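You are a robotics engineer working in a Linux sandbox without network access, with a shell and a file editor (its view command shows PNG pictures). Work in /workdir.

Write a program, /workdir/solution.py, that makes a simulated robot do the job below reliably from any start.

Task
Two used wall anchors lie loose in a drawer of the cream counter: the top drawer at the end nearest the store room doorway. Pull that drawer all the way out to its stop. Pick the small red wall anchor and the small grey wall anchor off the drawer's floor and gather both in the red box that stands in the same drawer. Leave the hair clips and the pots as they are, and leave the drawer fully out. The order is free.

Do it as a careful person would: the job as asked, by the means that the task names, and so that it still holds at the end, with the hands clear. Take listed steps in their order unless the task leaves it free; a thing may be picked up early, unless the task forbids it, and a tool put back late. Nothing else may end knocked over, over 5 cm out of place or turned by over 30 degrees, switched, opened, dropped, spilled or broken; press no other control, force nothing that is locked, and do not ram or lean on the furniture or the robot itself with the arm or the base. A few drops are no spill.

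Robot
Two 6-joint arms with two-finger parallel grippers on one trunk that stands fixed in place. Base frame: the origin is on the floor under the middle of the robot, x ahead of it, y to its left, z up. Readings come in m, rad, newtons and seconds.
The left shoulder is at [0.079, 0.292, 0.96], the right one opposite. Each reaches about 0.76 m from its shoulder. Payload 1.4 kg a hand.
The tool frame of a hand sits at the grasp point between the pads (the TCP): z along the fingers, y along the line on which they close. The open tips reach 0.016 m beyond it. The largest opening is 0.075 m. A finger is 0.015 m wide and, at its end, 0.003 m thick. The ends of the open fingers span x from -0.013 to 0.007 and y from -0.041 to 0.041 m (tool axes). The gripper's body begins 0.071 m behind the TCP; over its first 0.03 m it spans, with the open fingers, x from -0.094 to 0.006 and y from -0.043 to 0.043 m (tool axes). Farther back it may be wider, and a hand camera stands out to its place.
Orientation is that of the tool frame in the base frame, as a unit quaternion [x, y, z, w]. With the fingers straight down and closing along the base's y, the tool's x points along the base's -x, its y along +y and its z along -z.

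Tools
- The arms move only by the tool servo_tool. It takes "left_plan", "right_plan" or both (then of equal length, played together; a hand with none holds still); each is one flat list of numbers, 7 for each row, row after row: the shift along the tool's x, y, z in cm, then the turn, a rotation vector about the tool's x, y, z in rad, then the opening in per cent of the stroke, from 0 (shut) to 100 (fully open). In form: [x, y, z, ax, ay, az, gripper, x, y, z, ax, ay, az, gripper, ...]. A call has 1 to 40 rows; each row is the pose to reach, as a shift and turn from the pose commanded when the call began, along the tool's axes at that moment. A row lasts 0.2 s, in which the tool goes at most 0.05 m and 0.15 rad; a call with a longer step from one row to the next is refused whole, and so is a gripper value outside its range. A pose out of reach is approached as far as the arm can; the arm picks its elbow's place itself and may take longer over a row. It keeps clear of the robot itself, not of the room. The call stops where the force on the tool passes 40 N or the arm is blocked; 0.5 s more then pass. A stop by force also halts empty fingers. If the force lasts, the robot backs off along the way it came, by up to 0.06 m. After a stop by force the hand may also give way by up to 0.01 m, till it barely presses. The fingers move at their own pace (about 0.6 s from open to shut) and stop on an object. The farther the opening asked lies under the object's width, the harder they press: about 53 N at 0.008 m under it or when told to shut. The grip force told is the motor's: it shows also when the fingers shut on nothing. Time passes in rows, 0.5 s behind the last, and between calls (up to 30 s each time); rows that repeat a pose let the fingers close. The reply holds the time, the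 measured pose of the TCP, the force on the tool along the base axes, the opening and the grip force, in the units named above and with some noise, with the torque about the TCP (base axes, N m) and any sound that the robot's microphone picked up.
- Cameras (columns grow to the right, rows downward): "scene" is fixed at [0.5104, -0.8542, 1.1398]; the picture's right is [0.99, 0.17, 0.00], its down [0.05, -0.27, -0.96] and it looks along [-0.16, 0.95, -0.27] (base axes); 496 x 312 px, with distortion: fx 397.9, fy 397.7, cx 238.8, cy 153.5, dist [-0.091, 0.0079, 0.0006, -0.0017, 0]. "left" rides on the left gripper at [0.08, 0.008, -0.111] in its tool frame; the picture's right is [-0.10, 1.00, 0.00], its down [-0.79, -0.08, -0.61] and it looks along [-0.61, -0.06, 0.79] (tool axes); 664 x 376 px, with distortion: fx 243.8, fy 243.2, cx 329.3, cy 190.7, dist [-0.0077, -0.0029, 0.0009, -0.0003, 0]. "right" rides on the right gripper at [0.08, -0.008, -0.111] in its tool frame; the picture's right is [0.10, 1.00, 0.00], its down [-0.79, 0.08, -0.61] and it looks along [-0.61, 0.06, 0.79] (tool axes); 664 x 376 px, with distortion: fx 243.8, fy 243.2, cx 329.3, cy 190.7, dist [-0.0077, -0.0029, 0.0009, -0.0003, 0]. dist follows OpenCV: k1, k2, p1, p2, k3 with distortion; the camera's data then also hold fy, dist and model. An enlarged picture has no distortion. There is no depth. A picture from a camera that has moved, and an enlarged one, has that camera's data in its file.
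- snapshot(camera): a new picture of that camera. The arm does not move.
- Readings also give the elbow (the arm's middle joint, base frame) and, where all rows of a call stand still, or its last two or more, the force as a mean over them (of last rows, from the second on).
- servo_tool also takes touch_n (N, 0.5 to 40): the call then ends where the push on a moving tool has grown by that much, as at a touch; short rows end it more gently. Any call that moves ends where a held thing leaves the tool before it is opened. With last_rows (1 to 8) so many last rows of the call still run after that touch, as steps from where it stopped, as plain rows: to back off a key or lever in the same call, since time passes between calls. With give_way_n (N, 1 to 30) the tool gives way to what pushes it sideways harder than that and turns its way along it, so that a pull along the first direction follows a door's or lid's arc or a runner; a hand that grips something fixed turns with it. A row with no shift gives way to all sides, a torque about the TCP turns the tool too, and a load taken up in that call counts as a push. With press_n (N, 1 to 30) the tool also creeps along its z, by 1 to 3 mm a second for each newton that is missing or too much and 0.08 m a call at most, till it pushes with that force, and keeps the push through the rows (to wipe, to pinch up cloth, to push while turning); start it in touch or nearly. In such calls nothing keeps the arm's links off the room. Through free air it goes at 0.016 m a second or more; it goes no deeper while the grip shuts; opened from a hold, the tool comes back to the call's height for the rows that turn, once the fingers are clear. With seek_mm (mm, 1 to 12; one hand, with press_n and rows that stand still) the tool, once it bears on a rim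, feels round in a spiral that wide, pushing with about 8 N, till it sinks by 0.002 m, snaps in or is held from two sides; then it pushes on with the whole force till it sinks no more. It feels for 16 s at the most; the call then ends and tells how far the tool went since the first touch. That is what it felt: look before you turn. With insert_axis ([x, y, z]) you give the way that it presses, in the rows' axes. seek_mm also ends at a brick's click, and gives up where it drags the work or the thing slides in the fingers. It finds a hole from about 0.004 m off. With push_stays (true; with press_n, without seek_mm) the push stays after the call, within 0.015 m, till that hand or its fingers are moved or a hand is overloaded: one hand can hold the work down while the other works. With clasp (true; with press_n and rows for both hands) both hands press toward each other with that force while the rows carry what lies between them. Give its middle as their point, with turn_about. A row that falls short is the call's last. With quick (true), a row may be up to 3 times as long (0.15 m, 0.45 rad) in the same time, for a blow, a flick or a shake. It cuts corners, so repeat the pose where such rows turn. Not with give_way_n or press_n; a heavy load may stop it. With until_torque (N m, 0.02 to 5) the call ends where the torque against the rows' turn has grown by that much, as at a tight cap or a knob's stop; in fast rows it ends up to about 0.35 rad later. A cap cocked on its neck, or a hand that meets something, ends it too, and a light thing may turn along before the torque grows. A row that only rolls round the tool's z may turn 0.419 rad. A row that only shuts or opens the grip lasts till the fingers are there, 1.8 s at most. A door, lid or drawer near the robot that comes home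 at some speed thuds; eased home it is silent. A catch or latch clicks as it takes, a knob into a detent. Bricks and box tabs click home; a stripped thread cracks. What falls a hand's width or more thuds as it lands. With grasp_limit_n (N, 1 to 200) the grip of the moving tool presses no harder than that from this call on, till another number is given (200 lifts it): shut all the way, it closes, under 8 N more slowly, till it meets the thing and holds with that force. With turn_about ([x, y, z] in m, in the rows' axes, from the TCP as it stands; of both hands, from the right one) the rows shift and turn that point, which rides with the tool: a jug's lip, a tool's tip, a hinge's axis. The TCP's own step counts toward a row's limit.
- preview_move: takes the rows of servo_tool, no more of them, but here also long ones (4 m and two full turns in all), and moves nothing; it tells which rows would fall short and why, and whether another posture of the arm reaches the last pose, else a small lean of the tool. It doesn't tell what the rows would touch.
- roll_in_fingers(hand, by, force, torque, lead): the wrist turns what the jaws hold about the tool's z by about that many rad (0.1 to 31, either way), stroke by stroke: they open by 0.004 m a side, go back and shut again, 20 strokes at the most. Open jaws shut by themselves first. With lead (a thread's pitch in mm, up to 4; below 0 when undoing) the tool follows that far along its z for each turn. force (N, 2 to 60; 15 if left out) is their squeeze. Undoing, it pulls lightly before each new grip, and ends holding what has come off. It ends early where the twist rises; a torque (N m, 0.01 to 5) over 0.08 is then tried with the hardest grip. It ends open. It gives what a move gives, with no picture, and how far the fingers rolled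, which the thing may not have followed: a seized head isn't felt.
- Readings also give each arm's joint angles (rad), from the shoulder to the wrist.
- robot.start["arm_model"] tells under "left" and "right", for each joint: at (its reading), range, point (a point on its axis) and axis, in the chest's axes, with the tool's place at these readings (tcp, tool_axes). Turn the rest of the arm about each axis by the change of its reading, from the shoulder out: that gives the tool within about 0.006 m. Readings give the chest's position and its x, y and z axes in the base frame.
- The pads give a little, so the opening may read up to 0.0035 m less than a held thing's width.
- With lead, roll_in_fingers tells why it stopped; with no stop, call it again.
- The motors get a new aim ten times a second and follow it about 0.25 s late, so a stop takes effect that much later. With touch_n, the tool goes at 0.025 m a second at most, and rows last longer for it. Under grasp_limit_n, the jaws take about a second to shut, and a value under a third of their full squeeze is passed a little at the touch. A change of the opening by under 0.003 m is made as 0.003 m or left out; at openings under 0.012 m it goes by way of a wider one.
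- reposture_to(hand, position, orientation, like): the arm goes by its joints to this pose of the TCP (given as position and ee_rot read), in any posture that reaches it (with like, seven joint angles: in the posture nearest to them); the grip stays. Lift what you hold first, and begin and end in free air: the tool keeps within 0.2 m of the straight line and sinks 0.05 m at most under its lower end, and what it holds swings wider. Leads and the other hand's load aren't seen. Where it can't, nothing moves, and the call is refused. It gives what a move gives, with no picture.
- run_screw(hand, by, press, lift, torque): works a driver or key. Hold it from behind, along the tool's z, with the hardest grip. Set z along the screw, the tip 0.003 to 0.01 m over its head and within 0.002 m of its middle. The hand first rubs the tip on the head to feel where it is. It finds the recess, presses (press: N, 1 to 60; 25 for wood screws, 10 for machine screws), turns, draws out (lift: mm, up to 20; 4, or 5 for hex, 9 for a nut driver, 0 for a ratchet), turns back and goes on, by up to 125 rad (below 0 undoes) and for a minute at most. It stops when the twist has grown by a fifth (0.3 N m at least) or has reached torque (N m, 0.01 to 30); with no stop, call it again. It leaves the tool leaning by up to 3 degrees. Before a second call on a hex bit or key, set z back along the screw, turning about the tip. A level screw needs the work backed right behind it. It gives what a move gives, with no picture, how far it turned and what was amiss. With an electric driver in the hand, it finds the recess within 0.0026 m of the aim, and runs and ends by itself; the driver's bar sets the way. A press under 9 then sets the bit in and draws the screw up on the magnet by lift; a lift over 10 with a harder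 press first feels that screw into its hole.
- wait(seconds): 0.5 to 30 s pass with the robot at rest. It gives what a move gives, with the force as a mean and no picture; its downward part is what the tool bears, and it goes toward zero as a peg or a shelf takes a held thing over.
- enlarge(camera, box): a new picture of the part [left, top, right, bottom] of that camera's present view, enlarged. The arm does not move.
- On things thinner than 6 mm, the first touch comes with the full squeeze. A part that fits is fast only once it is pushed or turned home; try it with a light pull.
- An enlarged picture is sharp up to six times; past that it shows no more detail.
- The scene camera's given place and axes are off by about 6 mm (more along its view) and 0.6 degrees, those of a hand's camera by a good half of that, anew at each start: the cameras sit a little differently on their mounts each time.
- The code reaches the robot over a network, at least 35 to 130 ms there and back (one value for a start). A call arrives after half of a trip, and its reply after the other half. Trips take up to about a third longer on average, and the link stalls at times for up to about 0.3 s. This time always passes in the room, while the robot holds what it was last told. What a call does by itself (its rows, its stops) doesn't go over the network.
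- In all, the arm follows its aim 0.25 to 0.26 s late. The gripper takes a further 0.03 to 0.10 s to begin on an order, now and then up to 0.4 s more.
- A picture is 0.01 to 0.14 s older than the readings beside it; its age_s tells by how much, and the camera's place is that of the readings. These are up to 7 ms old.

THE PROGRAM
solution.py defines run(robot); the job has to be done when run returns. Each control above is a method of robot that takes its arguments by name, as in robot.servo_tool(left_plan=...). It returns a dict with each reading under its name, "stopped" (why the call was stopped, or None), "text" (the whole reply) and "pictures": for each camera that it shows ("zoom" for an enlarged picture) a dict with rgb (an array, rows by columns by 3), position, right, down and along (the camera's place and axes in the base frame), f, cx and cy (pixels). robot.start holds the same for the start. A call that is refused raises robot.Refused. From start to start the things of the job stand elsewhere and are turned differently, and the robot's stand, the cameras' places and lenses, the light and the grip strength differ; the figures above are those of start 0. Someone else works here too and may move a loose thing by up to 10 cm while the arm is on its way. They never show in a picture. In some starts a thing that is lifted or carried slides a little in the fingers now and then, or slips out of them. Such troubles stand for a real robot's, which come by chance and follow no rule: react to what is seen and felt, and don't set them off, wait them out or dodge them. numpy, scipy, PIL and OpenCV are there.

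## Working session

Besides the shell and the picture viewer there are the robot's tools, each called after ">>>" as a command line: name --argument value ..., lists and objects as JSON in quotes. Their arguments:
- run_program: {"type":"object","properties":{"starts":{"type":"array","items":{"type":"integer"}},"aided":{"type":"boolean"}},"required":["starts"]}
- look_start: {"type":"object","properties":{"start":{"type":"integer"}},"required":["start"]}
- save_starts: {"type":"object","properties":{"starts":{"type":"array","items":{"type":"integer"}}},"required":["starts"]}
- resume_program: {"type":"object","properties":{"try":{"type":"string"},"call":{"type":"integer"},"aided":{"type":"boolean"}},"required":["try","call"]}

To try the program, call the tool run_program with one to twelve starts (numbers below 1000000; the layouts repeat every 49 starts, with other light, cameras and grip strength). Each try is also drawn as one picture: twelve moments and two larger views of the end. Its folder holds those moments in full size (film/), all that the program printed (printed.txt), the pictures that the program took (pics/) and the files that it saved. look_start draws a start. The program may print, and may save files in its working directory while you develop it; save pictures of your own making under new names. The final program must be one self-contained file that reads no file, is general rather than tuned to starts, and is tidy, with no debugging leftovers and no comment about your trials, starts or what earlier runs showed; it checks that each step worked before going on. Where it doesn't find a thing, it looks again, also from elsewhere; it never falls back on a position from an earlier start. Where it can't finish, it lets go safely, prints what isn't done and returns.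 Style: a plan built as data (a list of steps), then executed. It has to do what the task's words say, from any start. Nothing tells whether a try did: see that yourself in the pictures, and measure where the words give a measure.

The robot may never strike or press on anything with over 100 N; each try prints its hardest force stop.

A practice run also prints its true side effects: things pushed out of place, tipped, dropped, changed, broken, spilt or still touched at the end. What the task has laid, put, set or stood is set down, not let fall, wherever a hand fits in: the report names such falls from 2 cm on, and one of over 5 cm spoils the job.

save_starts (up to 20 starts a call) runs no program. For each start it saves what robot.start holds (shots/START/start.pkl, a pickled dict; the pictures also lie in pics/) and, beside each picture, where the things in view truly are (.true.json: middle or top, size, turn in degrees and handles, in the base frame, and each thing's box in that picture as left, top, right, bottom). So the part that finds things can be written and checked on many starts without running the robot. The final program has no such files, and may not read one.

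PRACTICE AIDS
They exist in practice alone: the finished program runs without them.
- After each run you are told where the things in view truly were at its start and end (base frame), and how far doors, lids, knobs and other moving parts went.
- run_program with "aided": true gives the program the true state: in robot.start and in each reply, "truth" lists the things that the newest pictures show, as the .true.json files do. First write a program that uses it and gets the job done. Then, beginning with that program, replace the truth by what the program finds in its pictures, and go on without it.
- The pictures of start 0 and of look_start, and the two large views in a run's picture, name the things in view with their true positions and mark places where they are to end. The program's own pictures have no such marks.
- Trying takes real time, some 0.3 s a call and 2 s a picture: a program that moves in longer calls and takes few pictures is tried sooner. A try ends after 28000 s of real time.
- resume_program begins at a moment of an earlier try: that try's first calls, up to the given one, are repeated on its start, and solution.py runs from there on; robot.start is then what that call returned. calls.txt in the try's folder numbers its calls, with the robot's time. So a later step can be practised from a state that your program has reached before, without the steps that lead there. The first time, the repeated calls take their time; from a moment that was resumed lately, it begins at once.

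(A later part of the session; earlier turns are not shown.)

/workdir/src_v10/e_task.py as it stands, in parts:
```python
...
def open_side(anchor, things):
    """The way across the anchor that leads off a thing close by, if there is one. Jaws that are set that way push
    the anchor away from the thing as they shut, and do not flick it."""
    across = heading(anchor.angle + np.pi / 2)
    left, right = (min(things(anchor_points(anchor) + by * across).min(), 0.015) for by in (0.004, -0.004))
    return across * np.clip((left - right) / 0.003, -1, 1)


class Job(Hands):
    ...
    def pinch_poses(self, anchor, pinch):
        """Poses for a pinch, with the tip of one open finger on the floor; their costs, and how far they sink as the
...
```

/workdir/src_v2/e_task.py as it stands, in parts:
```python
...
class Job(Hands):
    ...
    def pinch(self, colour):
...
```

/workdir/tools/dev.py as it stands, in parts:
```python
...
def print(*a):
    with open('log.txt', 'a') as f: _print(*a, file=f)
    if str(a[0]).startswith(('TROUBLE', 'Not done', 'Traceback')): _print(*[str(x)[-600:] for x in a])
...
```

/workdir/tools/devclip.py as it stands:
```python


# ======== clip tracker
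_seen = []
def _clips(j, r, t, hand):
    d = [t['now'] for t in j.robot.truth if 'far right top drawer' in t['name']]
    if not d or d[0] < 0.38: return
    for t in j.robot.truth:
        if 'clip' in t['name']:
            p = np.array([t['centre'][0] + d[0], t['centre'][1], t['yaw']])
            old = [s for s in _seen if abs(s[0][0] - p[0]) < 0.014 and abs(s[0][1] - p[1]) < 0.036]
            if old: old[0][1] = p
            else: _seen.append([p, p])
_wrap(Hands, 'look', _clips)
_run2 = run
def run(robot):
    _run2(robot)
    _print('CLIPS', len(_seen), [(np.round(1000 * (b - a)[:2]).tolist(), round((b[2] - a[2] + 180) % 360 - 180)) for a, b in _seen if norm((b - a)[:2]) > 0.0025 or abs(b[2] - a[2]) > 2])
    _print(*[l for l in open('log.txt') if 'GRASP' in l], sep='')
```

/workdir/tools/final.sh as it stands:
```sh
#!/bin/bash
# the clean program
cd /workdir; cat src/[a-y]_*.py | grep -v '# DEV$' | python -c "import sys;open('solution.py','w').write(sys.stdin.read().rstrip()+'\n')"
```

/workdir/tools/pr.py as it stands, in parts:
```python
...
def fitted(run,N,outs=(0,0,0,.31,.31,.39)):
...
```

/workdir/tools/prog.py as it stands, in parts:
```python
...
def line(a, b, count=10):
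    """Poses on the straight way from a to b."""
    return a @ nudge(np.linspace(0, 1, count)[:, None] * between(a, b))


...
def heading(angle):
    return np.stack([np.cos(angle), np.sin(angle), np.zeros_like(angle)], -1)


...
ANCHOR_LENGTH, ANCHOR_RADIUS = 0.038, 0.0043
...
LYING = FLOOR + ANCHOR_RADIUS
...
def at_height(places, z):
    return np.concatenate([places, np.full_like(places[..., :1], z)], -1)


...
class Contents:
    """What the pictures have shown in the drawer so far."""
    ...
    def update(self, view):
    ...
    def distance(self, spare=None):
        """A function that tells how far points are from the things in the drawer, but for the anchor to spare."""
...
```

>>> run_program --starts '[7115,8046,8095,8144,8193,8014,8063]' --aided true

```text
start 7115: the program ran to its end; ended at 268 s after 78 calls; force stops 0; side effects: none; picture: runs/045_start7115/film.png
truly, at the start (base frame, m): grooming counter far right top drawer middle [0.809, 0.05, 0.729], slid to 0.0 (shut 0.0, open 0.39)
truly, at the end (base frame, m): grooming counter far right top drawer middle [0.42, 0.05, 0.729], slid to 0.3896 (shut 0.0, open 0.39); wall anchor middle [0.345, -0.088, 0.703], turned -99.0 degrees; spent battery box middle [0.331, -0.096, 0.719], turned -134.0 degrees; wall anchor middle [0.303, -0.115, 0.703], turned -66.0 degrees; hair clip middle [0.295, 0.185, 0.699], turned -90.0 degrees; hair clip middle [0.326, 0.187, 0.699], turned -91.0 degrees; hair clip middle [0.355, 0.187, 0.699], turned -91.0 degrees; hair clip middle [0.385, 0.193, 0.699], turned -86.0 degrees; hair clip middle [0.415, 0.185, 0.699], turned -91.0 degrees; hair clip middle [0.295, 0.11, 0.699], turned -87.0 degrees
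truly, parts that move: grooming counter far right top drawer slides from 0 (shut) to 390 (open) mm: 0 at the start, 0 to 390 on the way, 389.6 at the end; grooming counter far right second drawer slides from 0 (shut) to 390 (open) mm: 0 at the start, 0 to 0 on the way, 0 at the end; pink toothbrush button slides from 0 (shut) to 3 (open) mm: -0 at the start, -0 to -0 on the way, -0 at the end
CLIPS 14 [([8.0, 21.0], 10), ([-0.0, 7.0], 4)]
  GRASP left yaw,lean,roll [170.  10.   0.] off [0.] open 0.028 cost 0.45  z 713.0 1.2s
  GRASP right yaw,lean,roll [180.  25.  -4.] off [0.] open 0.028 cost 0.73  z 714.5 1.5s

start 8046: the program ran to its end; ended at 260 s after 81 calls; force stops 0; side effects: none; picture: runs/045_start8046/film.png
truly, at the start (base frame, m): grooming counter far right top drawer middle [0.809, 0.05, 0.729], slid to 0.0 (shut 0.0, open 0.39); hair brush middle [0.71, 0.262, 0.895], turned -88.0 degrees
truly, at the end (base frame, m): grooming counter far right top drawer middle [0.42, 0.05, 0.729], slid to 0.3897 (shut 0.0, open 0.39); wall anchor middle [0.344, -0.088, 0.703], turned -101.0 degrees; spent battery box middle [0.332, -0.096, 0.719], turned -135.0 degrees; wall anchor middle [0.325, -0.092, 0.703], turned -112.0 degrees; hair clip middle [0.326, 0.187, 0.699], turned -91.0 degrees; hair clip middle [0.355, 0.187, 0.699], turned -91.0 degrees; hair clip middle [0.385, 0.186, 0.699], turned -90.0 degrees; hair clip middle [0.415, 0.185, 0.699], turned -91.0 degrees
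truly, parts that move: grooming counter far right top drawer slides from 0 (shut) to 390 (open) mm: 0 at the start, 0 to 390 on the way, 389.7 at the end; grooming counter far right second drawer slides from 0 (shut) to 390 (open) mm: 0 at the start, 0 to 0 on the way, 0 at the end; pink toothbrush button slides from 0 (shut) to 3 (open) mm: -0 at the start, -0 to -0 on the way, -0 at the end
CLIPS 14 []
  GRASP left yaw,lean,roll [180.   5.   0.] off [0.] open 0.028 cost 0.24  z 712.5 1.2s
  GRASP right yaw,lean,roll [180.  25.   0.] off [0.] open 0.028 cost 0.64  z 713.5 1.4s
  GRASP right yaw,lean,roll [180.  30.   0.] off [0.] open 0.028 cost 0.51  z 713.4 1.4s

start 8095: the program ran to its end; ended at 271 s after 81 calls; force stops 0; side effects: none; picture: runs/045_start8095/film.png
truly, at the start (base frame, m): grooming counter far right top drawer middle [0.809, 0.05, 0.729], slid to 0.0 (shut 0.0, open 0.39); hair brush middle [0.71, 0.263, 0.895], turned -88.0 degrees
truly, at the end (base frame, m): grooming counter far right top drawer middle [0.419, 0.05, 0.729], slid to 0.3898 (shut 0.0, open 0.39); wall anchor middle [0.341, -0.085, 0.703], turned -118.0 degrees; spent battery box middle [0.331, -0.096, 0.719], turned -134.0 degrees; wall anchor middle [0.308, -0.101, 0.703], turned -87.0 degrees; hair clip middle [0.295, 0.186, 0.699], turned -90.0 degrees; hair clip middle [0.326, 0.188, 0.699], turned -91.0 degrees; hair clip middle [0.355, 0.188, 0.699], turned -91.0 degrees; hair clip middle [0.385, 0.187, 0.699], turned -90.0 degrees; hair clip middle [0.415, 0.186, 0.699], turned -91.0 degrees; hair clip middle [0.295, 0.111, 0.699], turned -87.0 degrees
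truly, parts that move: grooming counter far right top drawer slides from 0 (shut) to 390 (open) mm: 0 at the start, 0 to 390 on the way, 389.8 at the end; grooming counter far right second drawer slides from 0 (shut) to 390 (open) mm: 0 at the start, 0 to 0 on the way, 0 at the end; pink toothbrush button slides from 0 (shut) to 3 (open) mm: -0 at the start, -0 to -0 on the way, -0 at the end
CLIPS 13 []
  GRASP left yaw,lean,roll [180.   5.   0.] off [0.] open 0.028 cost 0.29  z 712.5 1.3s
  GRASP right yaw,lean,roll [180.  25.  -4.] off [0.] open 0.028 cost 0.73  z 714.5 1.3s
  GRASP right yaw,lean,roll [180.  25.  -4.] off [-5.] open 0.028 cost 0.56  z 714.5 1.3s

start 8144: the program ran to its end; ended at 253 s after 76 calls; force stops 0; side effects: none; picture: runs/045_start8144/film.png
truly, at the start (base frame, m): grooming counter far right top drawer middle [0.809, 0.05, 0.729], slid to 0.0 (shut 0.0, open 0.39); hair brush middle [0.71, 0.262, 0.895], turned -88.0 degrees; electric toothbrush middle [0.79, -0.05, 0.988], turned -90.0 degrees
truly, at the end (base frame, m): grooming counter far right top drawer middle [0.419, 0.05, 0.729], slid to 0.3899 (shut 0.0, open 0.39); wall anchor middle [0.336, -0.085, 0.703], turned -102.0 degrees; spent battery box middle [0.331, -0.096, 0.719], turned -134.0 degrees; wall anchor middle [0.308, -0.114, 0.703], turned -64.0 degrees; hair clip middle [0.355, 0.187, 0.699], turned -91.0 degrees; hair clip middle [0.385, 0.186, 0.699], turned -90.0 degrees; hair clip middle [0.415, 0.185, 0.699], turned -91.0 degrees
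truly, parts that move: grooming counter far right top drawer slides from 0 (shut) to 390 (open) mm: 0 at the start, 0 to 390 on the way, 389.9 at the end; grooming counter far right second drawer slides from 0 (shut) to 390 (open) mm: 0 at the start, 0 to 0 on the way, 0 at the end; pink toothbrush button slides from 0 (shut) to 3 (open) mm: -0 at the start, -0 to -0 on the way, -0 at the end
CLIPS 14 []
  GRASP left yaw,lean,roll [180.   0.   0.] off [0.] open 0.028 cost 0.32  z 712.0 1.2s
  GRASP right yaw,lean,roll [180.  25.  -4.] off [0.] open 0.028 cost 0.76  z 714.5 1.3s

start 8193: the program ran to its end; ended at 254 s after 77 calls; force stops 0; side effects: none; picture: runs/045_start8193/film.png
truly, at the start (base frame, m): grooming counter far right top drawer middle [0.809, 0.05, 0.729], slid to 0.0 (shut 0.0, open 0.39); hair brush middle [0.71, 0.262, 0.895], turned -88.0 degrees
truly, at the end (base frame, m): grooming counter far right top drawer middle [0.42, 0.05, 0.729], slid to 0.3897 (shut 0.0, open 0.39); wall anchor middle [0.339, -0.085, 0.703], turned -76.0 degrees; spent battery box middle [0.331, -0.096, 0.719], turned -134.0 degrees; wall anchor middle [0.326, -0.107, 0.703], turned -64.0 degrees; hair clip middle [0.355, 0.187, 0.699], turned -91.0 degrees; hair clip middle [0.385, 0.186, 0.699], turned -90.0 degrees; hair clip middle [0.415, 0.185, 0.699], turned -91.0 degrees
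truly, parts that move: grooming counter far right top drawer slides from 0 (shut) to 390 (open) mm: 0 at the start, 0 to 390 on the way, 389.7 at the end; grooming counter far right second drawer slides from 0 (shut) to 390 (open) mm: 0 at the start, 0 to 0 on the way, 0 at the end; pink toothbrush button slides from 0 (shut) to 3 (open) mm: -0 at the start, -0 to -0 on the way, -0 at the end
CLIPS 14 []
  GRASP left yaw,lean,roll [180.  10.   0.] off [0.] open 0.028 cost 0.35  z 713.0 1.1s
  GRASP right yaw,lean,roll [180.  30.   0.] off [0.] open 0.028 cost 0.88  z 713.4 1.4s

start 8014: the program ran to its end; ended at 250 s after 79 calls; force stops 0; side effects: none; picture: runs/045_start8014/film.png
truly, at the start (base frame, m): grooming counter far right top drawer middle [0.809, 0.0, 0.729], slid to 0.0 (shut 0.0, open 0.39)
truly, at the end (base frame, m): grooming counter far right top drawer middle [0.421, 0.0, 0.729], slid to 0.3887 (shut 0.0, open 0.39); wall anchor middle [0.335, -0.082, 0.703], turned 105.0 degrees; spent battery box middle [0.343, -0.089, 0.719], turned 120.0 degrees; wall anchor middle [0.351, -0.099, 0.703], turned 106.0 degrees
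truly, parts that move: grooming counter far right top drawer slides from 0 (shut) to 390 (open) mm: 0 at the start, 0 to 390 on the way, 388.7 at the end; grooming counter far right second drawer slides from 0 (shut) to 390 (open) mm: 0 at the start, 0 to 0 on the way, 0 at the end; pink toothbrush button slides from 0 (shut) to 3 (open) mm: -0 at the start, -0 to -0 on the way, -0 at the end
CLIPS 14 []
  GRASP left yaw,lean,roll [180.  15.   0.] off [5.] open 0.028 cost 0.43  z 713.3 1.4s
  GRASP right yaw,lean,roll [  0. -15.   4.] off [5.] open 0.028 cost 1.22  z 713.6 1.3s
  GRASP right yaw,lean,roll [  0. -15.   0.] off [0.] open 0.028 cost 0.62  z 712.5 1.3s

start 8063: the program ran to its end; ended at 321 s after 97 calls; force stops 0; side effects: none; picture: runs/045_start8063/film.png
truly, at the start (base frame, m): grooming counter far right top drawer middle [0.809, 0.0, 0.729], slid to 0.0 (shut 0.0, open 0.39); hair brush middle [0.71, 0.212, 0.895], turned -88.0 degrees; electric toothbrush middle [0.79, -0.1, 0.988], turned -90.0 degrees
truly, at the end (base frame, m): grooming counter far right top drawer middle [0.419, 0.0, 0.729], slid to 0.3899 (shut 0.0, open 0.39); wall anchor middle [0.335, -0.077, 0.703], turned 97.0 degrees; spent battery box middle [0.342, -0.089, 0.719], turned 120.0 degrees; wall anchor middle [0.362, -0.1, 0.703], turned 98.0 degrees
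truly, parts that move: grooming counter far right top drawer slides from 0 (shut) to 390 (open) mm: 0 at the start, 0 to 390 on the way, 389.9 at the end; grooming counter far right second drawer slides from 0 (shut) to 390 (open) mm: 0 at the start, 0 to 0 on the way, 0 at the end; pink toothbrush button slides from 0 (shut) to 3 (open) mm: -0 at the start, -0 to -0 on the way, -0 at the end
CLIPS 14 []
  GRASP left yaw,lean,roll [180.  15.   0.] off [5.] open 0.028 cost 0.43  z 713.3 1.4s
  GRASP right yaw,lean,roll [  0. -15.   4.] off [5.] open 0.028 cost 1.27  z 713.6 1.4s
  GRASP right yaw,lean,roll [  0. -15.   4.] off [0.] open 0.028 cost 0.62  z 713.6 1.3s
  GRASP right yaw,lean,roll [  0. -15.   4.] off [0.] open 0.028 cost 1.42  z 713.6 1.9s
```

```bash
cd /workdir && cp -r src src_v11 && python - <<'E'
import sys;sys.path.insert(0,'tools'); from ed import sub
sub('e','''    return across * np.clip((left - right) / 0.003, -1, 1)
''','''    return across * np.clip((left - right) / 0.003, -1, 1)


def swung_nearer(anchor, skews, things):
    """How far an end of the anchor nears a thing close by when skew jaws turn it into their line."""
    reach = ANCHOR_LENGTH / 2 * heading(anchor.angle + np.radians(np.r_[0, skews]))
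    gaps = np.minimum(things(at_height(anchor.centre, LYING) + np.array([reach, -reach])), 0.016)
    return np.maximum(gaps[:, :1] - gaps[:, 1:], 0).max(0)
''')
sub('e','def pinch_poses(self, anchor, pinch):','def pinch_poses(self, anchor, pinch, things):')
sub('e','''        middle = at_height(anchor.centre - [self.estimate.out, 0], LYING)
''','''        middle = at_height(anchor.centre - [self.estimate.out, 0], LYING) + pinch.aside * open_side(anchor, things)
''')
sub('e','''(off / 0.011) ** 2
''','''(off / 0.011) ** 2
        cost += swung_nearer(anchor, skew, things) / 0.003
''')
sub('e','''            target = anchor._replace(centre=anchor.centre + pinch.aside * open_side(anchor, things)[:2])
            yield pinch, *self.pinch_poses(target, pinch), None''','''            yield pinch, *self.pinch_poses(anchor, pinch, things), None''')
E
diff src_v11/e_task.py src/e_task.py; tools/build.sh tools/dev.py tools/devclip.py; cat > /tmp/sw.py <<'E'
import sys;sys.path.insert(0,'tools')
from pr import *
c=Contents()
for v in fitted('044_start7115',6):
    if v.out>.15: c.update(v)
for col,a in c.anchors.items():
    if a: print(col,swung_nearer(a,np.arange(-30,31,10),c.distance(spare=a))*1000)
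E
python /tmp/sw.py
```

```text
33a34,40
> def swung_nearer(anchor, skews, things):
>     """How far an end of the anchor nears a thing close by when skew jaws turn it into their line."""
>     reach = ANCHOR_LENGTH / 2 * heading(anchor.angle + np.radians(np.r_[0, skews]))
>     gaps = np.minimum(things(at_height(anchor.centre, LYING) + np.array([reach, -reach])), 0.016)
>     return np.maximum(gaps[:, :1] - gaps[:, 1:], 0).max(0)
> 
> 
199c206
<     def pinch_poses(self, anchor, pinch):
---
>     def pinch_poses(self, anchor, pinch, things):
207c214
<         middle = at_height(anchor.centre - [self.estimate.out, 0], LYING)
---
>         middle = at_height(anchor.centre - [self.estimate.out, 0], LYING) + pinch.aside * open_side(anchor, things)
209a217
>         cost += swung_nearer(anchor, skew, things) / 0.003
248,249c256
<             target = anchor._replace(centre=anchor.centre + pinch.aside * open_side(anchor, things)[:2])
<             yield pinch, *self.pinch_poses(target, pinch), None, np.outer([0, 0.025, HOVER], UP)
---
>             yield pinch, *self.pinch_poses(anchor, pinch, things), None, np.outer([0, 0.025, HOVER], UP)
red [7.1 4.6 2.5 0.  0.  0.  3.5]
```

>>> run_program --starts '[7115,8242,8291,8112]' --aided true

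```text
start 7115: the program ran to its end; ended at 262 s after 77 calls; force stops 0; side effects: none; picture: runs/046_start7115/film.png
truly, at the start (base frame, m): grooming counter far right top drawer middle [0.809, 0.05, 0.729], slid to 0.0 (shut 0.0, open 0.39)
truly, at the end (base frame, m): grooming counter far right top drawer middle [0.42, 0.05, 0.729], slid to 0.3897 (shut 0.0, open 0.39); wall anchor middle [0.342, -0.086, 0.703], turned -103.0 degrees; spent battery box middle [0.331, -0.096, 0.719], turned -134.0 degrees; wall anchor middle [0.315, -0.101, 0.703], turned -100.0 degrees; hair clip middle [0.295, 0.185, 0.699], turned -90.0 degrees; hair clip middle [0.326, 0.187, 0.699], turned -91.0 degrees; hair clip middle [0.355, 0.187, 0.699], turned -91.0 degrees; hair clip middle [0.385, 0.186, 0.699], turned -90.0 degrees; hair clip middle [0.415, 0.185, 0.699], turned -91.0 degrees; hair clip middle [0.295, 0.11, 0.699], turned -87.0 degrees
truly, parts that move: grooming counter far right top drawer slides from 0 (shut) to 390 (open) mm: 0 at the start, 0 to 390 on the way, 389.7 at the end; grooming counter far right second drawer slides from 0 (shut) to 390 (open) mm: 0 at the start, 0 to 0 on the way, 0 at the end; pink toothbrush button slides from 0 (shut) to 3 (open) mm: -0 at the start, -0 to -0 on the way, -0 at the end
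CLIPS 13 []
  GRASP left yaw,lean,roll [180.  10.   0.] off [5.] open 0.028 cost 0.48  z 713.0 1.0s
  GRASP right yaw,lean,roll [180.  25.  -4.] off [0.] open 0.028 cost 0.73  z 714.5 1.4s

start 8242: the program ran to its end; ended at 238 s after 75 calls; force stops 0; side effects: none; picture: runs/046_start8242/film.png
truly, at the start (base frame, m): grooming counter far right top drawer middle [0.809, 0.05, 0.729], slid to 0.0 (shut 0.0, open 0.39); hair brush middle [0.71, 0.263, 0.895], turned -88.0 degrees
truly, at the end (base frame, m): grooming counter far right top drawer middle [0.42, 0.05, 0.729], slid to 0.3897 (shut 0.0, open 0.39); wall anchor middle [0.342, -0.09, 0.703], turned -108.0 degrees; spent battery box middle [0.331, -0.096, 0.719], turned -134.0 degrees; wall anchor middle [0.322, -0.093, 0.703], turned -115.0 degrees; hair clip middle [0.385, 0.187, 0.699], turned -90.0 degrees; hair clip middle [0.415, 0.186, 0.699], turned -91.0 degrees
truly, parts that move: grooming counter far right top drawer slides from 0 (shut) to 390 (open) mm: 0 at the start, 0 to 390 on the way, 389.7 at the end; grooming counter far right second drawer slides from 0 (shut) to 390 (open) mm: 0 at the start, 0 to 0 on the way, 0 at the end; pink toothbrush button slides from 0 (shut) to 3 (open) mm: -0 at the start, -0 to -0 on the way, -0 at the end
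CLIPS 14 []
  GRASP left yaw,lean,roll [180.   5.   0.] off [0.] open 0.028 cost 0.37  z 712.5 1.0s
  GRASP right yaw,lean,roll [180.  25.  -4.] off [0.] open 0.028 cost 0.84  z 714.5 1.8s

start 8291: the program ran to its end; ended at 237 s after 75 calls; force stops 0; side effects: none; picture: runs/046_start8291/film.png
truly, at the start (base frame, m): grooming counter far right top drawer middle [0.809, 0.05, 0.729], slid to 0.0 (shut 0.0, open 0.39); hair brush middle [0.71, 0.262, 0.895], turned -88.0 degrees; electric toothbrush middle [0.79, -0.05, 0.988], turned -90.0 degrees
truly, at the end (base frame, m): grooming counter far right top drawer middle [0.419, 0.05, 0.729], slid to 0.3899 (shut 0.0, open 0.39); wall anchor middle [0.344, -0.091, 0.703], turned -105.0 degrees; spent battery box middle [0.331, -0.096, 0.719], turned -134.0 degrees; wall anchor middle [0.323, -0.095, 0.703], turned -114.0 degrees; hair clip middle [0.415, 0.185, 0.699], turned -91.0 degrees
truly, parts that move: grooming counter far right top drawer slides from 0 (shut) to 390 (open) mm: 0 at the start, 0 to 390 on the way, 389.9 at the end; blue toothbrush button slides from 0 (shut) to 3 (open) mm: -0 at the start, -0 to -0 on the way, -0 at the end; grooming counter far right second drawer slides from 0 (shut) to 390 (open) mm: 0 at the start, 0 to 0 on the way, 0 at the end; pink toothbrush button slides from 0 (shut) to 3 (open) mm: -0 at the start, -0 to -0 on the way, -0 at the end
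CLIPS 14 []
  GRASP left yaw,lean,roll [180.   5.   0.] off [0.] open 0.028 cost 0.32  z 712.5 1.1s
  GRASP right yaw,lean,roll [180.  25.  -4.] off [0.] open 0.028 cost 0.73  z 714.5 1.7s

start 8112: the program ran to its end; ended at 236 s after 75 calls; force stops 0; side effects: none; picture: runs/046_start8112/film.png
truly, at the start (base frame, m): grooming counter far right top drawer middle [0.809, 0.0, 0.729], slid to 0.0 (shut 0.0, open 0.39); hair brush middle [0.71, 0.212, 0.895], turned -88.0 degrees
truly, at the end (base frame, m): grooming counter far right top drawer middle [0.42, 0.0, 0.729], slid to 0.3891 (shut 0.0, open 0.39); wall anchor middle [0.335, -0.08, 0.703], turned 106.0 degrees; spent battery box middle [0.343, -0.089, 0.719], turned 120.0 degrees; wall anchor middle [0.351, -0.1, 0.703], turned 105.0 degrees
truly, parts that move: grooming counter far right top drawer slides from 0 (shut) to 390 (open) mm: 0 at the start, 0 to 390 on the way, 389.1 at the end; grooming counter far right second drawer slides from 0 (shut) to 390 (open) mm: 0 at the start, 0 to 0 on the way, 0 at the end; pink toothbrush button slides from 0 (shut) to 3 (open) mm: -0 at the start, -0 to -0 on the way, -0 at the end
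CLIPS 14 []
  GRASP left yaw,lean,roll [180.  15.   0.] off [5.] open 0.028 cost 0.43  z 713.3 1.0s
  GRASP right yaw,lean,roll [  0. -15.   0.] off [5.] open 0.028 cost 1.06  z 712.5 1.4s
  GRASP right yaw,lean,roll [  0. -15.   0.] off [0.] open 0.028 cost 0.55  z 712.5 1.7s
```

```bash
cd /workdir && tools/final.sh && cp solution.py final_v5.py && md5sum solution.py && awk 'length>120' solution.py; diff final_v4.py solution.py | head -40; grep -n "DEV\|truth\|open(\|pickle\|print" solution.py; python -m pyflakes solution.py 2>&1 | head; python -c "import solution"
```

```text
b5f1799c05076094c2a86b6f6d5d7cc9  solution.py
1151a1152,1158
> def swung_nearer(anchor, skews, things):
>     """How far an end of the anchor nears a thing close by when skew jaws turn it into their line."""
>     reach = ANCHOR_LENGTH / 2 * heading(anchor.angle + np.radians(np.r_[0, skews]))
>     gaps = np.minimum(things(at_height(anchor.centre, LYING) + np.array([reach, -reach])), 0.016)
>     return np.maximum(gaps[:, :1] - gaps[:, 1:], 0).max(0)
> 
> 
1317c1324
<     def pinch_poses(self, anchor, pinch):
---
>     def pinch_poses(self, anchor, pinch, things):
1325c1332
<         middle = at_height(anchor.centre - [self.estimate.out, 0], LYING)
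---
>         middle = at_height(anchor.centre - [self.estimate.out, 0], LYING) + pinch.aside * open_side(anchor, things)
1327a1335
>         cost += swung_nearer(anchor, skew, things) / 0.003
1364,1365c1372
<             target = anchor._replace(centre=anchor.centre + pinch.aside * open_side(anchor, things)[:2])
<             yield pinch, *self.pinch_poses(target, pinch), None, np.outer([0, 0.025, HOVER], UP)
---
>             yield pinch, *self.pinch_poses(anchor, pinch, things), None, np.outer([0, 0.025, HOVER], UP)
855:            patches = floor.patches(colour, free, self.footprints())
864:    def footprints(self):
1276:        return (MAP[..., 0] < self.estimate.out + TOP_FRONT) & ~grown(self.contents.footprints(), 17)
1280:        eyes, solid = (poses @ self.estimate.mount[hand])[:, None, :3, 3], grown(self.contents.footprints(), 2)
1657:            print(f"Not done: {step.name} ({reasons.get(step.name) or 'an earlier step failed'})")
python3.13: No module named pyflakes
```

>>> run_program --starts '[7121,7122,7123,7124,7125,7126,7127,7128,7129,7130,7131,7132]'

```text
start 7121: the program ran to its end; ended at 274 s after 87 calls; force stops 0; side effects: none; picture: runs/047_start7121/film.png
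truly, at the start (base frame, m): grooming counter far right top drawer middle [0.859, 0.05, 0.729], slid to 0.0 (shut 0.0, open 0.39)
truly, at the end (base frame, m): grooming counter far right top drawer middle [0.47, 0.05, 0.729], slid to 0.3896 (shut 0.0, open 0.39); wall anchor middle [0.428, -0.024, 0.703], turned -95.0 degrees; spent battery box middle [0.444, -0.028, 0.719], turned -3.0 degrees; wall anchor middle [0.444, -0.037, 0.708], turned 173.0 degrees
truly, parts that move: grooming counter far right top drawer slides from 0 (shut) to 390 (open) mm: 0 at the start, 0 to 390 on the way, 389.6 at the end; grooming counter far right second drawer slides from 0 (shut) to 390 (open) mm: 0 at the start, 0 to 0 on the way, 0 at the end; pink toothbrush button slides from 0 (shut) to 3 (open) mm: -0 at the start, -0 to -0 on the way, -0 at the end

start 7122: the program ran to its end; ended at 248 s after 77 calls; force stops 0; side effects: none; picture: runs/047_start7122/film.png
truly, at the start (base frame, m): grooming counter far right top drawer middle [0.809, 0.05, 0.729], slid to 0.0 (shut 0.0, open 0.39)
truly, at the end (base frame, m): grooming counter far right top drawer middle [0.419, 0.05, 0.729], slid to 0.3898 (shut 0.0, open 0.39); wall anchor middle [0.347, -0.091, 0.703], turned -83.0 degrees; spent battery box middle [0.361, -0.094, 0.719], turned -178.0 degrees; wall anchor middle [0.374, -0.102, 0.703], turned -93.0 degrees
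truly, parts that move: grooming counter far right top drawer slides from 0 (shut) to 390 (open) mm: 0 at the start, 0 to 390 on the way, 389.8 at the end; grooming counter far right second drawer slides from 0 (shut) to 390 (open) mm: 0 at the start, 0 to 0 on the way, 0 at the end; pink toothbrush button slides from 0 (shut) to 3 (open) mm: -0 at the start, -0 to -0 on the way, -0 at the end; blue toothbrush button slides from 0 (shut) to 3 (open) mm: -0 at the start, -0 to -0 on the way, -0 at the end

start 7123: the program ran to its end; ended at 268 s after 85 calls; force stops 0; side effects: none; picture: runs/047_start7123/film.png
truly, at the start (base frame, m): grooming counter far right top drawer middle [0.809, 0.0, 0.729], slid to 0.0 (shut 0.0, open 0.39); hair brush middle [0.71, 0.212, 0.895], turned -88.0 degrees
truly, at the end (base frame, m): grooming counter far right top drawer middle [0.42, 0.0, 0.729], slid to 0.3896 (shut 0.0, open 0.39); wall anchor middle [0.422, -0.154, 0.703], turned 170.0 degrees; spent battery box middle [0.433, -0.153, 0.719], turned -15.0 degrees; wall anchor middle [0.413, -0.167, 0.703], turned -14.0 degrees
truly, parts that move: grooming counter far right top drawer slides from 0 (shut) to 390 (open) mm: 0 at the start, 0 to 390 on the way, 389.6 at the end; grooming counter far right second drawer slides from 0 (shut) to 390 (open) mm: 0 at the start, 0 to 0 on the way, 0 at the end; pink toothbrush button slides from 0 (shut) to 3 (open) mm: -0 at the start, -0 to -0 on the way, -0 at the end

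start 7124: the program ran to its end; ended at 229 s after 76 calls; force stops 0; side effects: none; picture: runs/047_start7124/film.png
truly, at the start (base frame, m): grooming counter far right top drawer middle [0.809, 0.1, 0.729], slid to 0.0 (shut 0.0, open 0.39)
truly, at the end (base frame, m): grooming counter far right top drawer middle [0.42, 0.1, 0.729], slid to 0.3896 (shut 0.0, open 0.39); wall anchor middle [0.351, 0.004, 0.703], turned 114.0 degrees; spent battery box middle [0.34, 0.0, 0.719], turned -157.0 degrees; wall anchor middle [0.311, -0.007, 0.703], turned -72.0 degrees; hair clip middle [0.343, 0.264, 0.699], turned -90.0 degrees; hair clip middle [0.373, 0.266, 0.699], turned -91.0 degrees; hair clip middle [0.403, 0.266, 0.699], turned -91.0 degrees; hair clip middle [0.342, 0.189, 0.699], turned -87.0 degrees; hair clip middle [0.433, 0.265, 0.699], turned -90.0 degrees; hair clip middle [0.373, 0.188, 0.699], turned -95.0 degrees; hair clip middle [0.462, 0.265, 0.699], turned -91.0 degrees; hair clip middle [0.402, 0.188, 0.699], turned -92.0 degrees
truly, parts that move: grooming counter far right top drawer slides from 0 (shut) to 390 (open) mm: 0 at the start, 0 to 390 on the way, 389.6 at the end; grooming counter far right second drawer slides from 0 (shut) to 390 (open) mm: 0 at the start, 0 to 0 on the way, 0 at the end; pink toothbrush button slides from 0 (shut) to 3 (open) mm: -0 at the start, -0 to -0 on the way, -0 at the end

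start 7125: the program ran to its end; ended at 481 s after 76 calls; force stops 0; side effects: countera was not taken as far as it goes; picture: runs/047_start7125/film.png
truly, at the start (base frame, m): grooming counter far right top drawer middle [0.678, -0.042, 0.729], slid to 0.0 (shut 0.0, open 0.39); pink toothbrush button middle [0.584, -0.089, 0.975], slid to -0.0 (shut 0.0, open 0.003); electric toothbrush middle [0.594, -0.099, 0.988], turned -135.0 degrees; hair brush middle [0.758, 0.179, 0.895], turned -133.0 degrees
truly, at the end (base frame, m): grooming counter far right top drawer middle [0.463, 0.173, 0.729], slid to 0.3044 (shut 0.0, open 0.39); wall anchor middle [0.322, 0.143, 0.703], turned -123.0 degrees; spent battery box middle [0.31, 0.135, 0.719], turned 21.0 degrees; wall anchor middle [0.435, -0.056, 0.7], turned 25.0 degrees; hair clip middle [0.384, 0.27, 0.699], turned -132.0 degrees; hair clip middle [0.437, 0.323, 0.699], turned -135.0 degrees; hair clip middle [0.405, 0.249, 0.699], turned -140.0 degrees; electric toothbrush middle [0.594, -0.099, 0.988], turned -135.0 degrees; hair clip middle [0.46, 0.303, 0.699], turned -136.0 degrees; hair clip middle [0.426, 0.228, 0.699], turned -137.0 degrees; hair clip middle [0.481, 0.282, 0.699], turned -136.0 degrees
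truly, parts that move: grooming counter far right top drawer slides from 0 (shut) to 390 (open) mm: 0 at the start, 0 to 304.8 on the way, 304.4 at the end; pink toothbrush button slides from 0 (shut) to 3 (open) mm: -0 at the start, -0 to -0 on the way, -0 at the end; blue toothbrush button slides from 0 (shut) to 3 (open) mm: -0 at the start, -0 to -0 on the way, -0 at the end; grooming counter far right second drawer slides from 0 (shut) to 390 (open) mm: 0 at the start, 0 to 0 on the way, 0 at the end
Not done: bring the drawer to its stop (the robot's own frame stands in the drawer's way)
Not done: put the grey anchor in the box (there is no room to take the anchor)

start 7126: the program ran to its end; ended at 246 s after 77 calls; force stops 0; side effects: none; picture: runs/047_start7126/film.png
truly, at the start (base frame, m): grooming counter far right top drawer middle [0.809, 0.05, 0.729], slid to 0.0 (shut 0.0, open 0.39); hair brush middle [0.71, 0.262, 0.895], turned -88.0 degrees
truly, at the end (base frame, m): grooming counter far right top drawer middle [0.42, 0.05, 0.729], slid to 0.3893 (shut 0.0, open 0.39); wall anchor middle [0.36, -0.008, 0.703], turned 88.0 degrees; spent battery box middle [0.365, -0.02, 0.719], turned -84.0 degrees; wall anchor middle [0.378, -0.036, 0.703], turned -87.0 degrees; hair clip middle [0.356, 0.143, 0.699], turned -91.0 degrees
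truly, parts that move: grooming counter far right top drawer slides from 0 (shut) to 390 (open) mm: 0 at the start, 0 to 390 on the way, 389.3 at the end; grooming counter far right second drawer slides from 0 (shut) to 390 (open) mm: 0 at the start, 0 to 0 on the way, 0 at the end; pink toothbrush button slides from 0 (shut) to 3 (open) mm: -0 at the start, -0 to -0 on the way, -0 at the end; blue toothbrush button slides from 0 (shut) to 3 (open) mm: -0 at the start, -0 to -0 on the way, -0 at the end

start 7127: the program ran to its end; ended at 246 s after 80 calls; force stops 0; side effects: none; picture: runs/047_start7127/film.png
truly, at the start (base frame, m): grooming counter far right top drawer middle [0.809, 0.0, 0.729], slid to 0.0 (shut 0.0, open 0.39); hair brush middle [0.71, 0.212, 0.895], turned -88.0 degrees
truly, at the end (base frame, m): grooming counter far right top drawer middle [0.419, 0.0, 0.729], slid to 0.3898 (shut 0.0, open 0.39); wall anchor middle [0.382, -0.062, 0.703], turned 36.0 degrees; spent battery box middle [0.379, -0.071, 0.719], turned -133.0 degrees; wall anchor middle [0.382, -0.089, 0.703], turned 45.0 degrees
truly, parts that move: grooming counter far right top drawer slides from 0 (shut) to 390 (open) mm: 0 at the start, 0 to 390 on the way, 389.8 at the end; grooming counter far right second drawer slides from 0 (shut) to 390 (open) mm: 0 at the start, 0 to 0 on the way, 0 at the end

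start 7128: the program ran to its end; ended at 231 s after 73 calls; force stops 0; side effects: none; picture: runs/047_start7128/film.png
truly, at the start (base frame, m): grooming counter far right top drawer middle [0.759, 0.1, 0.729], slid to 0.0 (shut 0.0, open 0.39); hair brush middle [0.66, 0.312, 0.895], turned -88.0 degrees; electric toothbrush middle [0.74, 0.0, 0.988], turned -90.0 degrees
truly, at the end (base frame, m): grooming counter far right top drawer middle [0.37, 0.1, 0.729], slid to 0.3891 (shut 0.0, open 0.39); wall anchor middle [0.306, -0.052, 0.703], turned 64.0 degrees; spent battery box middle [0.283, -0.047, 0.719], turned 151.0 degrees; wall anchor middle [0.27, -0.038, 0.703], turned 79.0 degrees; hair clip middle [0.309, 0.263, 0.699], turned -90.0 degrees; hair clip middle [0.339, 0.265, 0.699], turned -91.0 degrees; hair clip middle [0.369, 0.265, 0.699], turned -91.0 degrees; hair clip middle [0.399, 0.264, 0.699], turned -90.0 degrees; hair clip middle [0.308, 0.188, 0.699], turned -87.0 degrees; hair clip middle [0.339, 0.187, 0.699], turned -95.0 degrees; hair clip middle [0.428, 0.264, 0.699], turned -91.0 degrees; hair clip middle [0.368, 0.187, 0.699], turned -92.0 degrees; hair clip middle [0.458, 0.265, 0.699], turned -92.0 degrees
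truly, parts that move: grooming counter far right top drawer slides from 0 (shut) to 390 (open) mm: 0 at the start, 0 to 390 on the way, 389.1 at the end; grooming counter far right second drawer slides from 0 (shut) to 390 (open) mm: 0 at the start, 0 to 0 on the way, 0 at the end; pink toothbrush button slides from 0 (shut) to 3 (open) mm: -0 at the start, -0 to -0 on the way, -0 at the end; blue toothbrush button slides from 0 (shut) to 3 (open) mm: -0 at the start, -0 to -0 on the way, -0 at the end

start 7129: the program ran to its end; ended at 256 s after 81 calls; force stops 0; side effects: none; picture: runs/047_start7129/film.png
truly, at the start (base frame, m): grooming counter far right top drawer middle [0.809, 0.05, 0.729], slid to 0.0 (shut 0.0, open 0.39); hair brush middle [0.71, 0.262, 0.895], turned -88.0 degrees; electric toothbrush middle [0.79, -0.05, 0.988], turned -90.0 degrees
truly, at the end (base frame, m): grooming counter far right top drawer middle [0.419, 0.05, 0.729], slid to 0.3899 (shut 0.0, open 0.39); wall anchor middle [0.443, 0.049, 0.703], turned -112.0 degrees; spent battery box middle [0.442, 0.037, 0.719], turned -113.0 degrees; wall anchor middle [0.424, 0.018, 0.703], turned 157.0 degrees; hair clip middle [0.377, 0.213, 0.699], turned -90.0 degrees; hair clip middle [0.408, 0.215, 0.699], turned -91.0 degrees
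truly, parts that move: grooming counter far right top drawer slides from 0 (shut) to 390 (open) mm: 0 at the start, 0 to 390 on the way, 389.9 at the end; grooming counter far right second drawer slides from 0 (shut) to 390 (open) mm: 0 at the start, 0 to 0 on the way, 0 at the end; pink toothbrush button slides from 0 (shut) to 3 (open) mm: -0 at the start, -0 to -0 on the way, -0 at the end

start 7130: the program ran to its end; ended at 232 s after 75 calls; force stops 0; side effects: none; picture: runs/047_start7130/film.png
truly, at the start (base frame, m): grooming counter far right top drawer middle [0.759, 0.0, 0.729], slid to 0.0 (shut 0.0, open 0.39); hair brush middle [0.66, 0.212, 0.895], turned -88.0 degrees; pink toothbrush button middle [0.726, -0.1, 0.975], slid to -0.0 (shut 0.0, open 0.003)
truly, at the end (base frame, m): grooming counter far right top drawer middle [0.37, 0.0, 0.729], slid to 0.3895 (shut 0.0, open 0.39); wall anchor middle [0.335, -0.081, 0.703], turned 135.0 degrees; spent battery box middle [0.343, -0.09, 0.719], turned -44.0 degrees; wall anchor middle [0.314, -0.081, 0.708], turned -125.0 degrees; hair clip middle [0.332, 0.165, 0.699], turned -91.0 degrees; hair clip middle [0.361, 0.165, 0.699], turned -91.0 degrees
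truly, parts that move: grooming counter far right top drawer slides from 0 (shut) to 390 (open) mm: 0 at the start, 0 to 390 on the way, 389.5 at the end; pink toothbrush button slides from 0 (shut) to 3 (open) mm: -0 at the start, -0 to -0 on the way, -0 at the end; grooming counter far right second drawer slides from 0 (shut) to 390 (open) mm: 0 at the start, 0 to 0 on the way, 0 at the end

start 7131: the program ran to its end; ended at 223 s after 73 calls; force stops 0; side effects: none; picture: runs/047_start7131/film.png
truly, at the start (base frame, m): grooming counter far right top drawer middle [0.859, 0.1, 0.729], slid to 0.0 (shut 0.0, open 0.39)
truly, at the end (base frame, m): grooming counter far right top drawer middle [0.47, 0.1, 0.729], slid to 0.3898 (shut 0.0, open 0.39); wall anchor middle [0.38, -0.041, 0.703], turned -83.0 degrees; spent battery box middle [0.37, -0.055, 0.719], turned 78.0 degrees; wall anchor middle [0.355, -0.038, 0.703], turned -95.0 degrees; hair clip middle [0.345, 0.208, 0.699], turned -90.0 degrees; hair clip middle [0.376, 0.209, 0.699], turned -91.0 degrees; hair clip middle [0.405, 0.209, 0.699], turned -91.0 degrees; hair clip middle [0.435, 0.209, 0.699], turned -90.0 degrees; hair clip middle [0.345, 0.133, 0.699], turned -87.0 degrees
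truly, parts that move: grooming counter far right top drawer slides from 0 (shut) to 390 (open) mm: 0 at the start, 0 to 390 on the way, 389.8 at the end; pink toothbrush button slides from 0 (shut) to 3 (open) mm: -0 at the start, -0 to -0 on the way, -0 at the end; grooming counter far right second drawer slides from 0 (shut) to 390 (open) mm: 0 at the start, 0 to 0 on the way, 0 at the end

start 7132: the program ran to its end; ended at 249 s after 79 calls; force stops 0; side effects: none; picture: runs/047_start7132/film.png
truly, at the start (base frame, m): grooming counter far right top drawer middle [0.809, 0.0, 0.729], slid to 0.0 (shut 0.0, open 0.39); hair brush middle [0.71, 0.212, 0.895], turned -88.0 degrees; electric toothbrush middle [0.79, -0.1, 0.988], turned -90.0 degrees
truly, at the end (base frame, m): grooming counter far right top drawer middle [0.419, 0.0, 0.729], slid to 0.39 (shut 0.0, open 0.39); wall anchor middle [0.336, -0.079, 0.703], turned 106.0 degrees; spent battery box middle [0.342, -0.089, 0.719], turned 120.0 degrees; wall anchor middle [0.351, -0.115, 0.703], turned 66.0 degrees
truly, parts that move: grooming counter far right top drawer slides from 0 (shut) to 390 (open) mm: 0 at the start, 0 to 390 on the way, 390 at the end; grooming counter far right second drawer slides from 0 (shut) to 390 (open) mm: 0 at the start, 0 to 0 on the way, 0 at the end; pink toothbrush button slides from 0 (shut) to 3 (open) mm: -0 at the start, -0 to -0 on the way, -0 at the end; blue toothbrush button slides from 0 (shut) to 3 (open) mm: -0 at the start, -0 to -0 on the way, -0 at the end
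```

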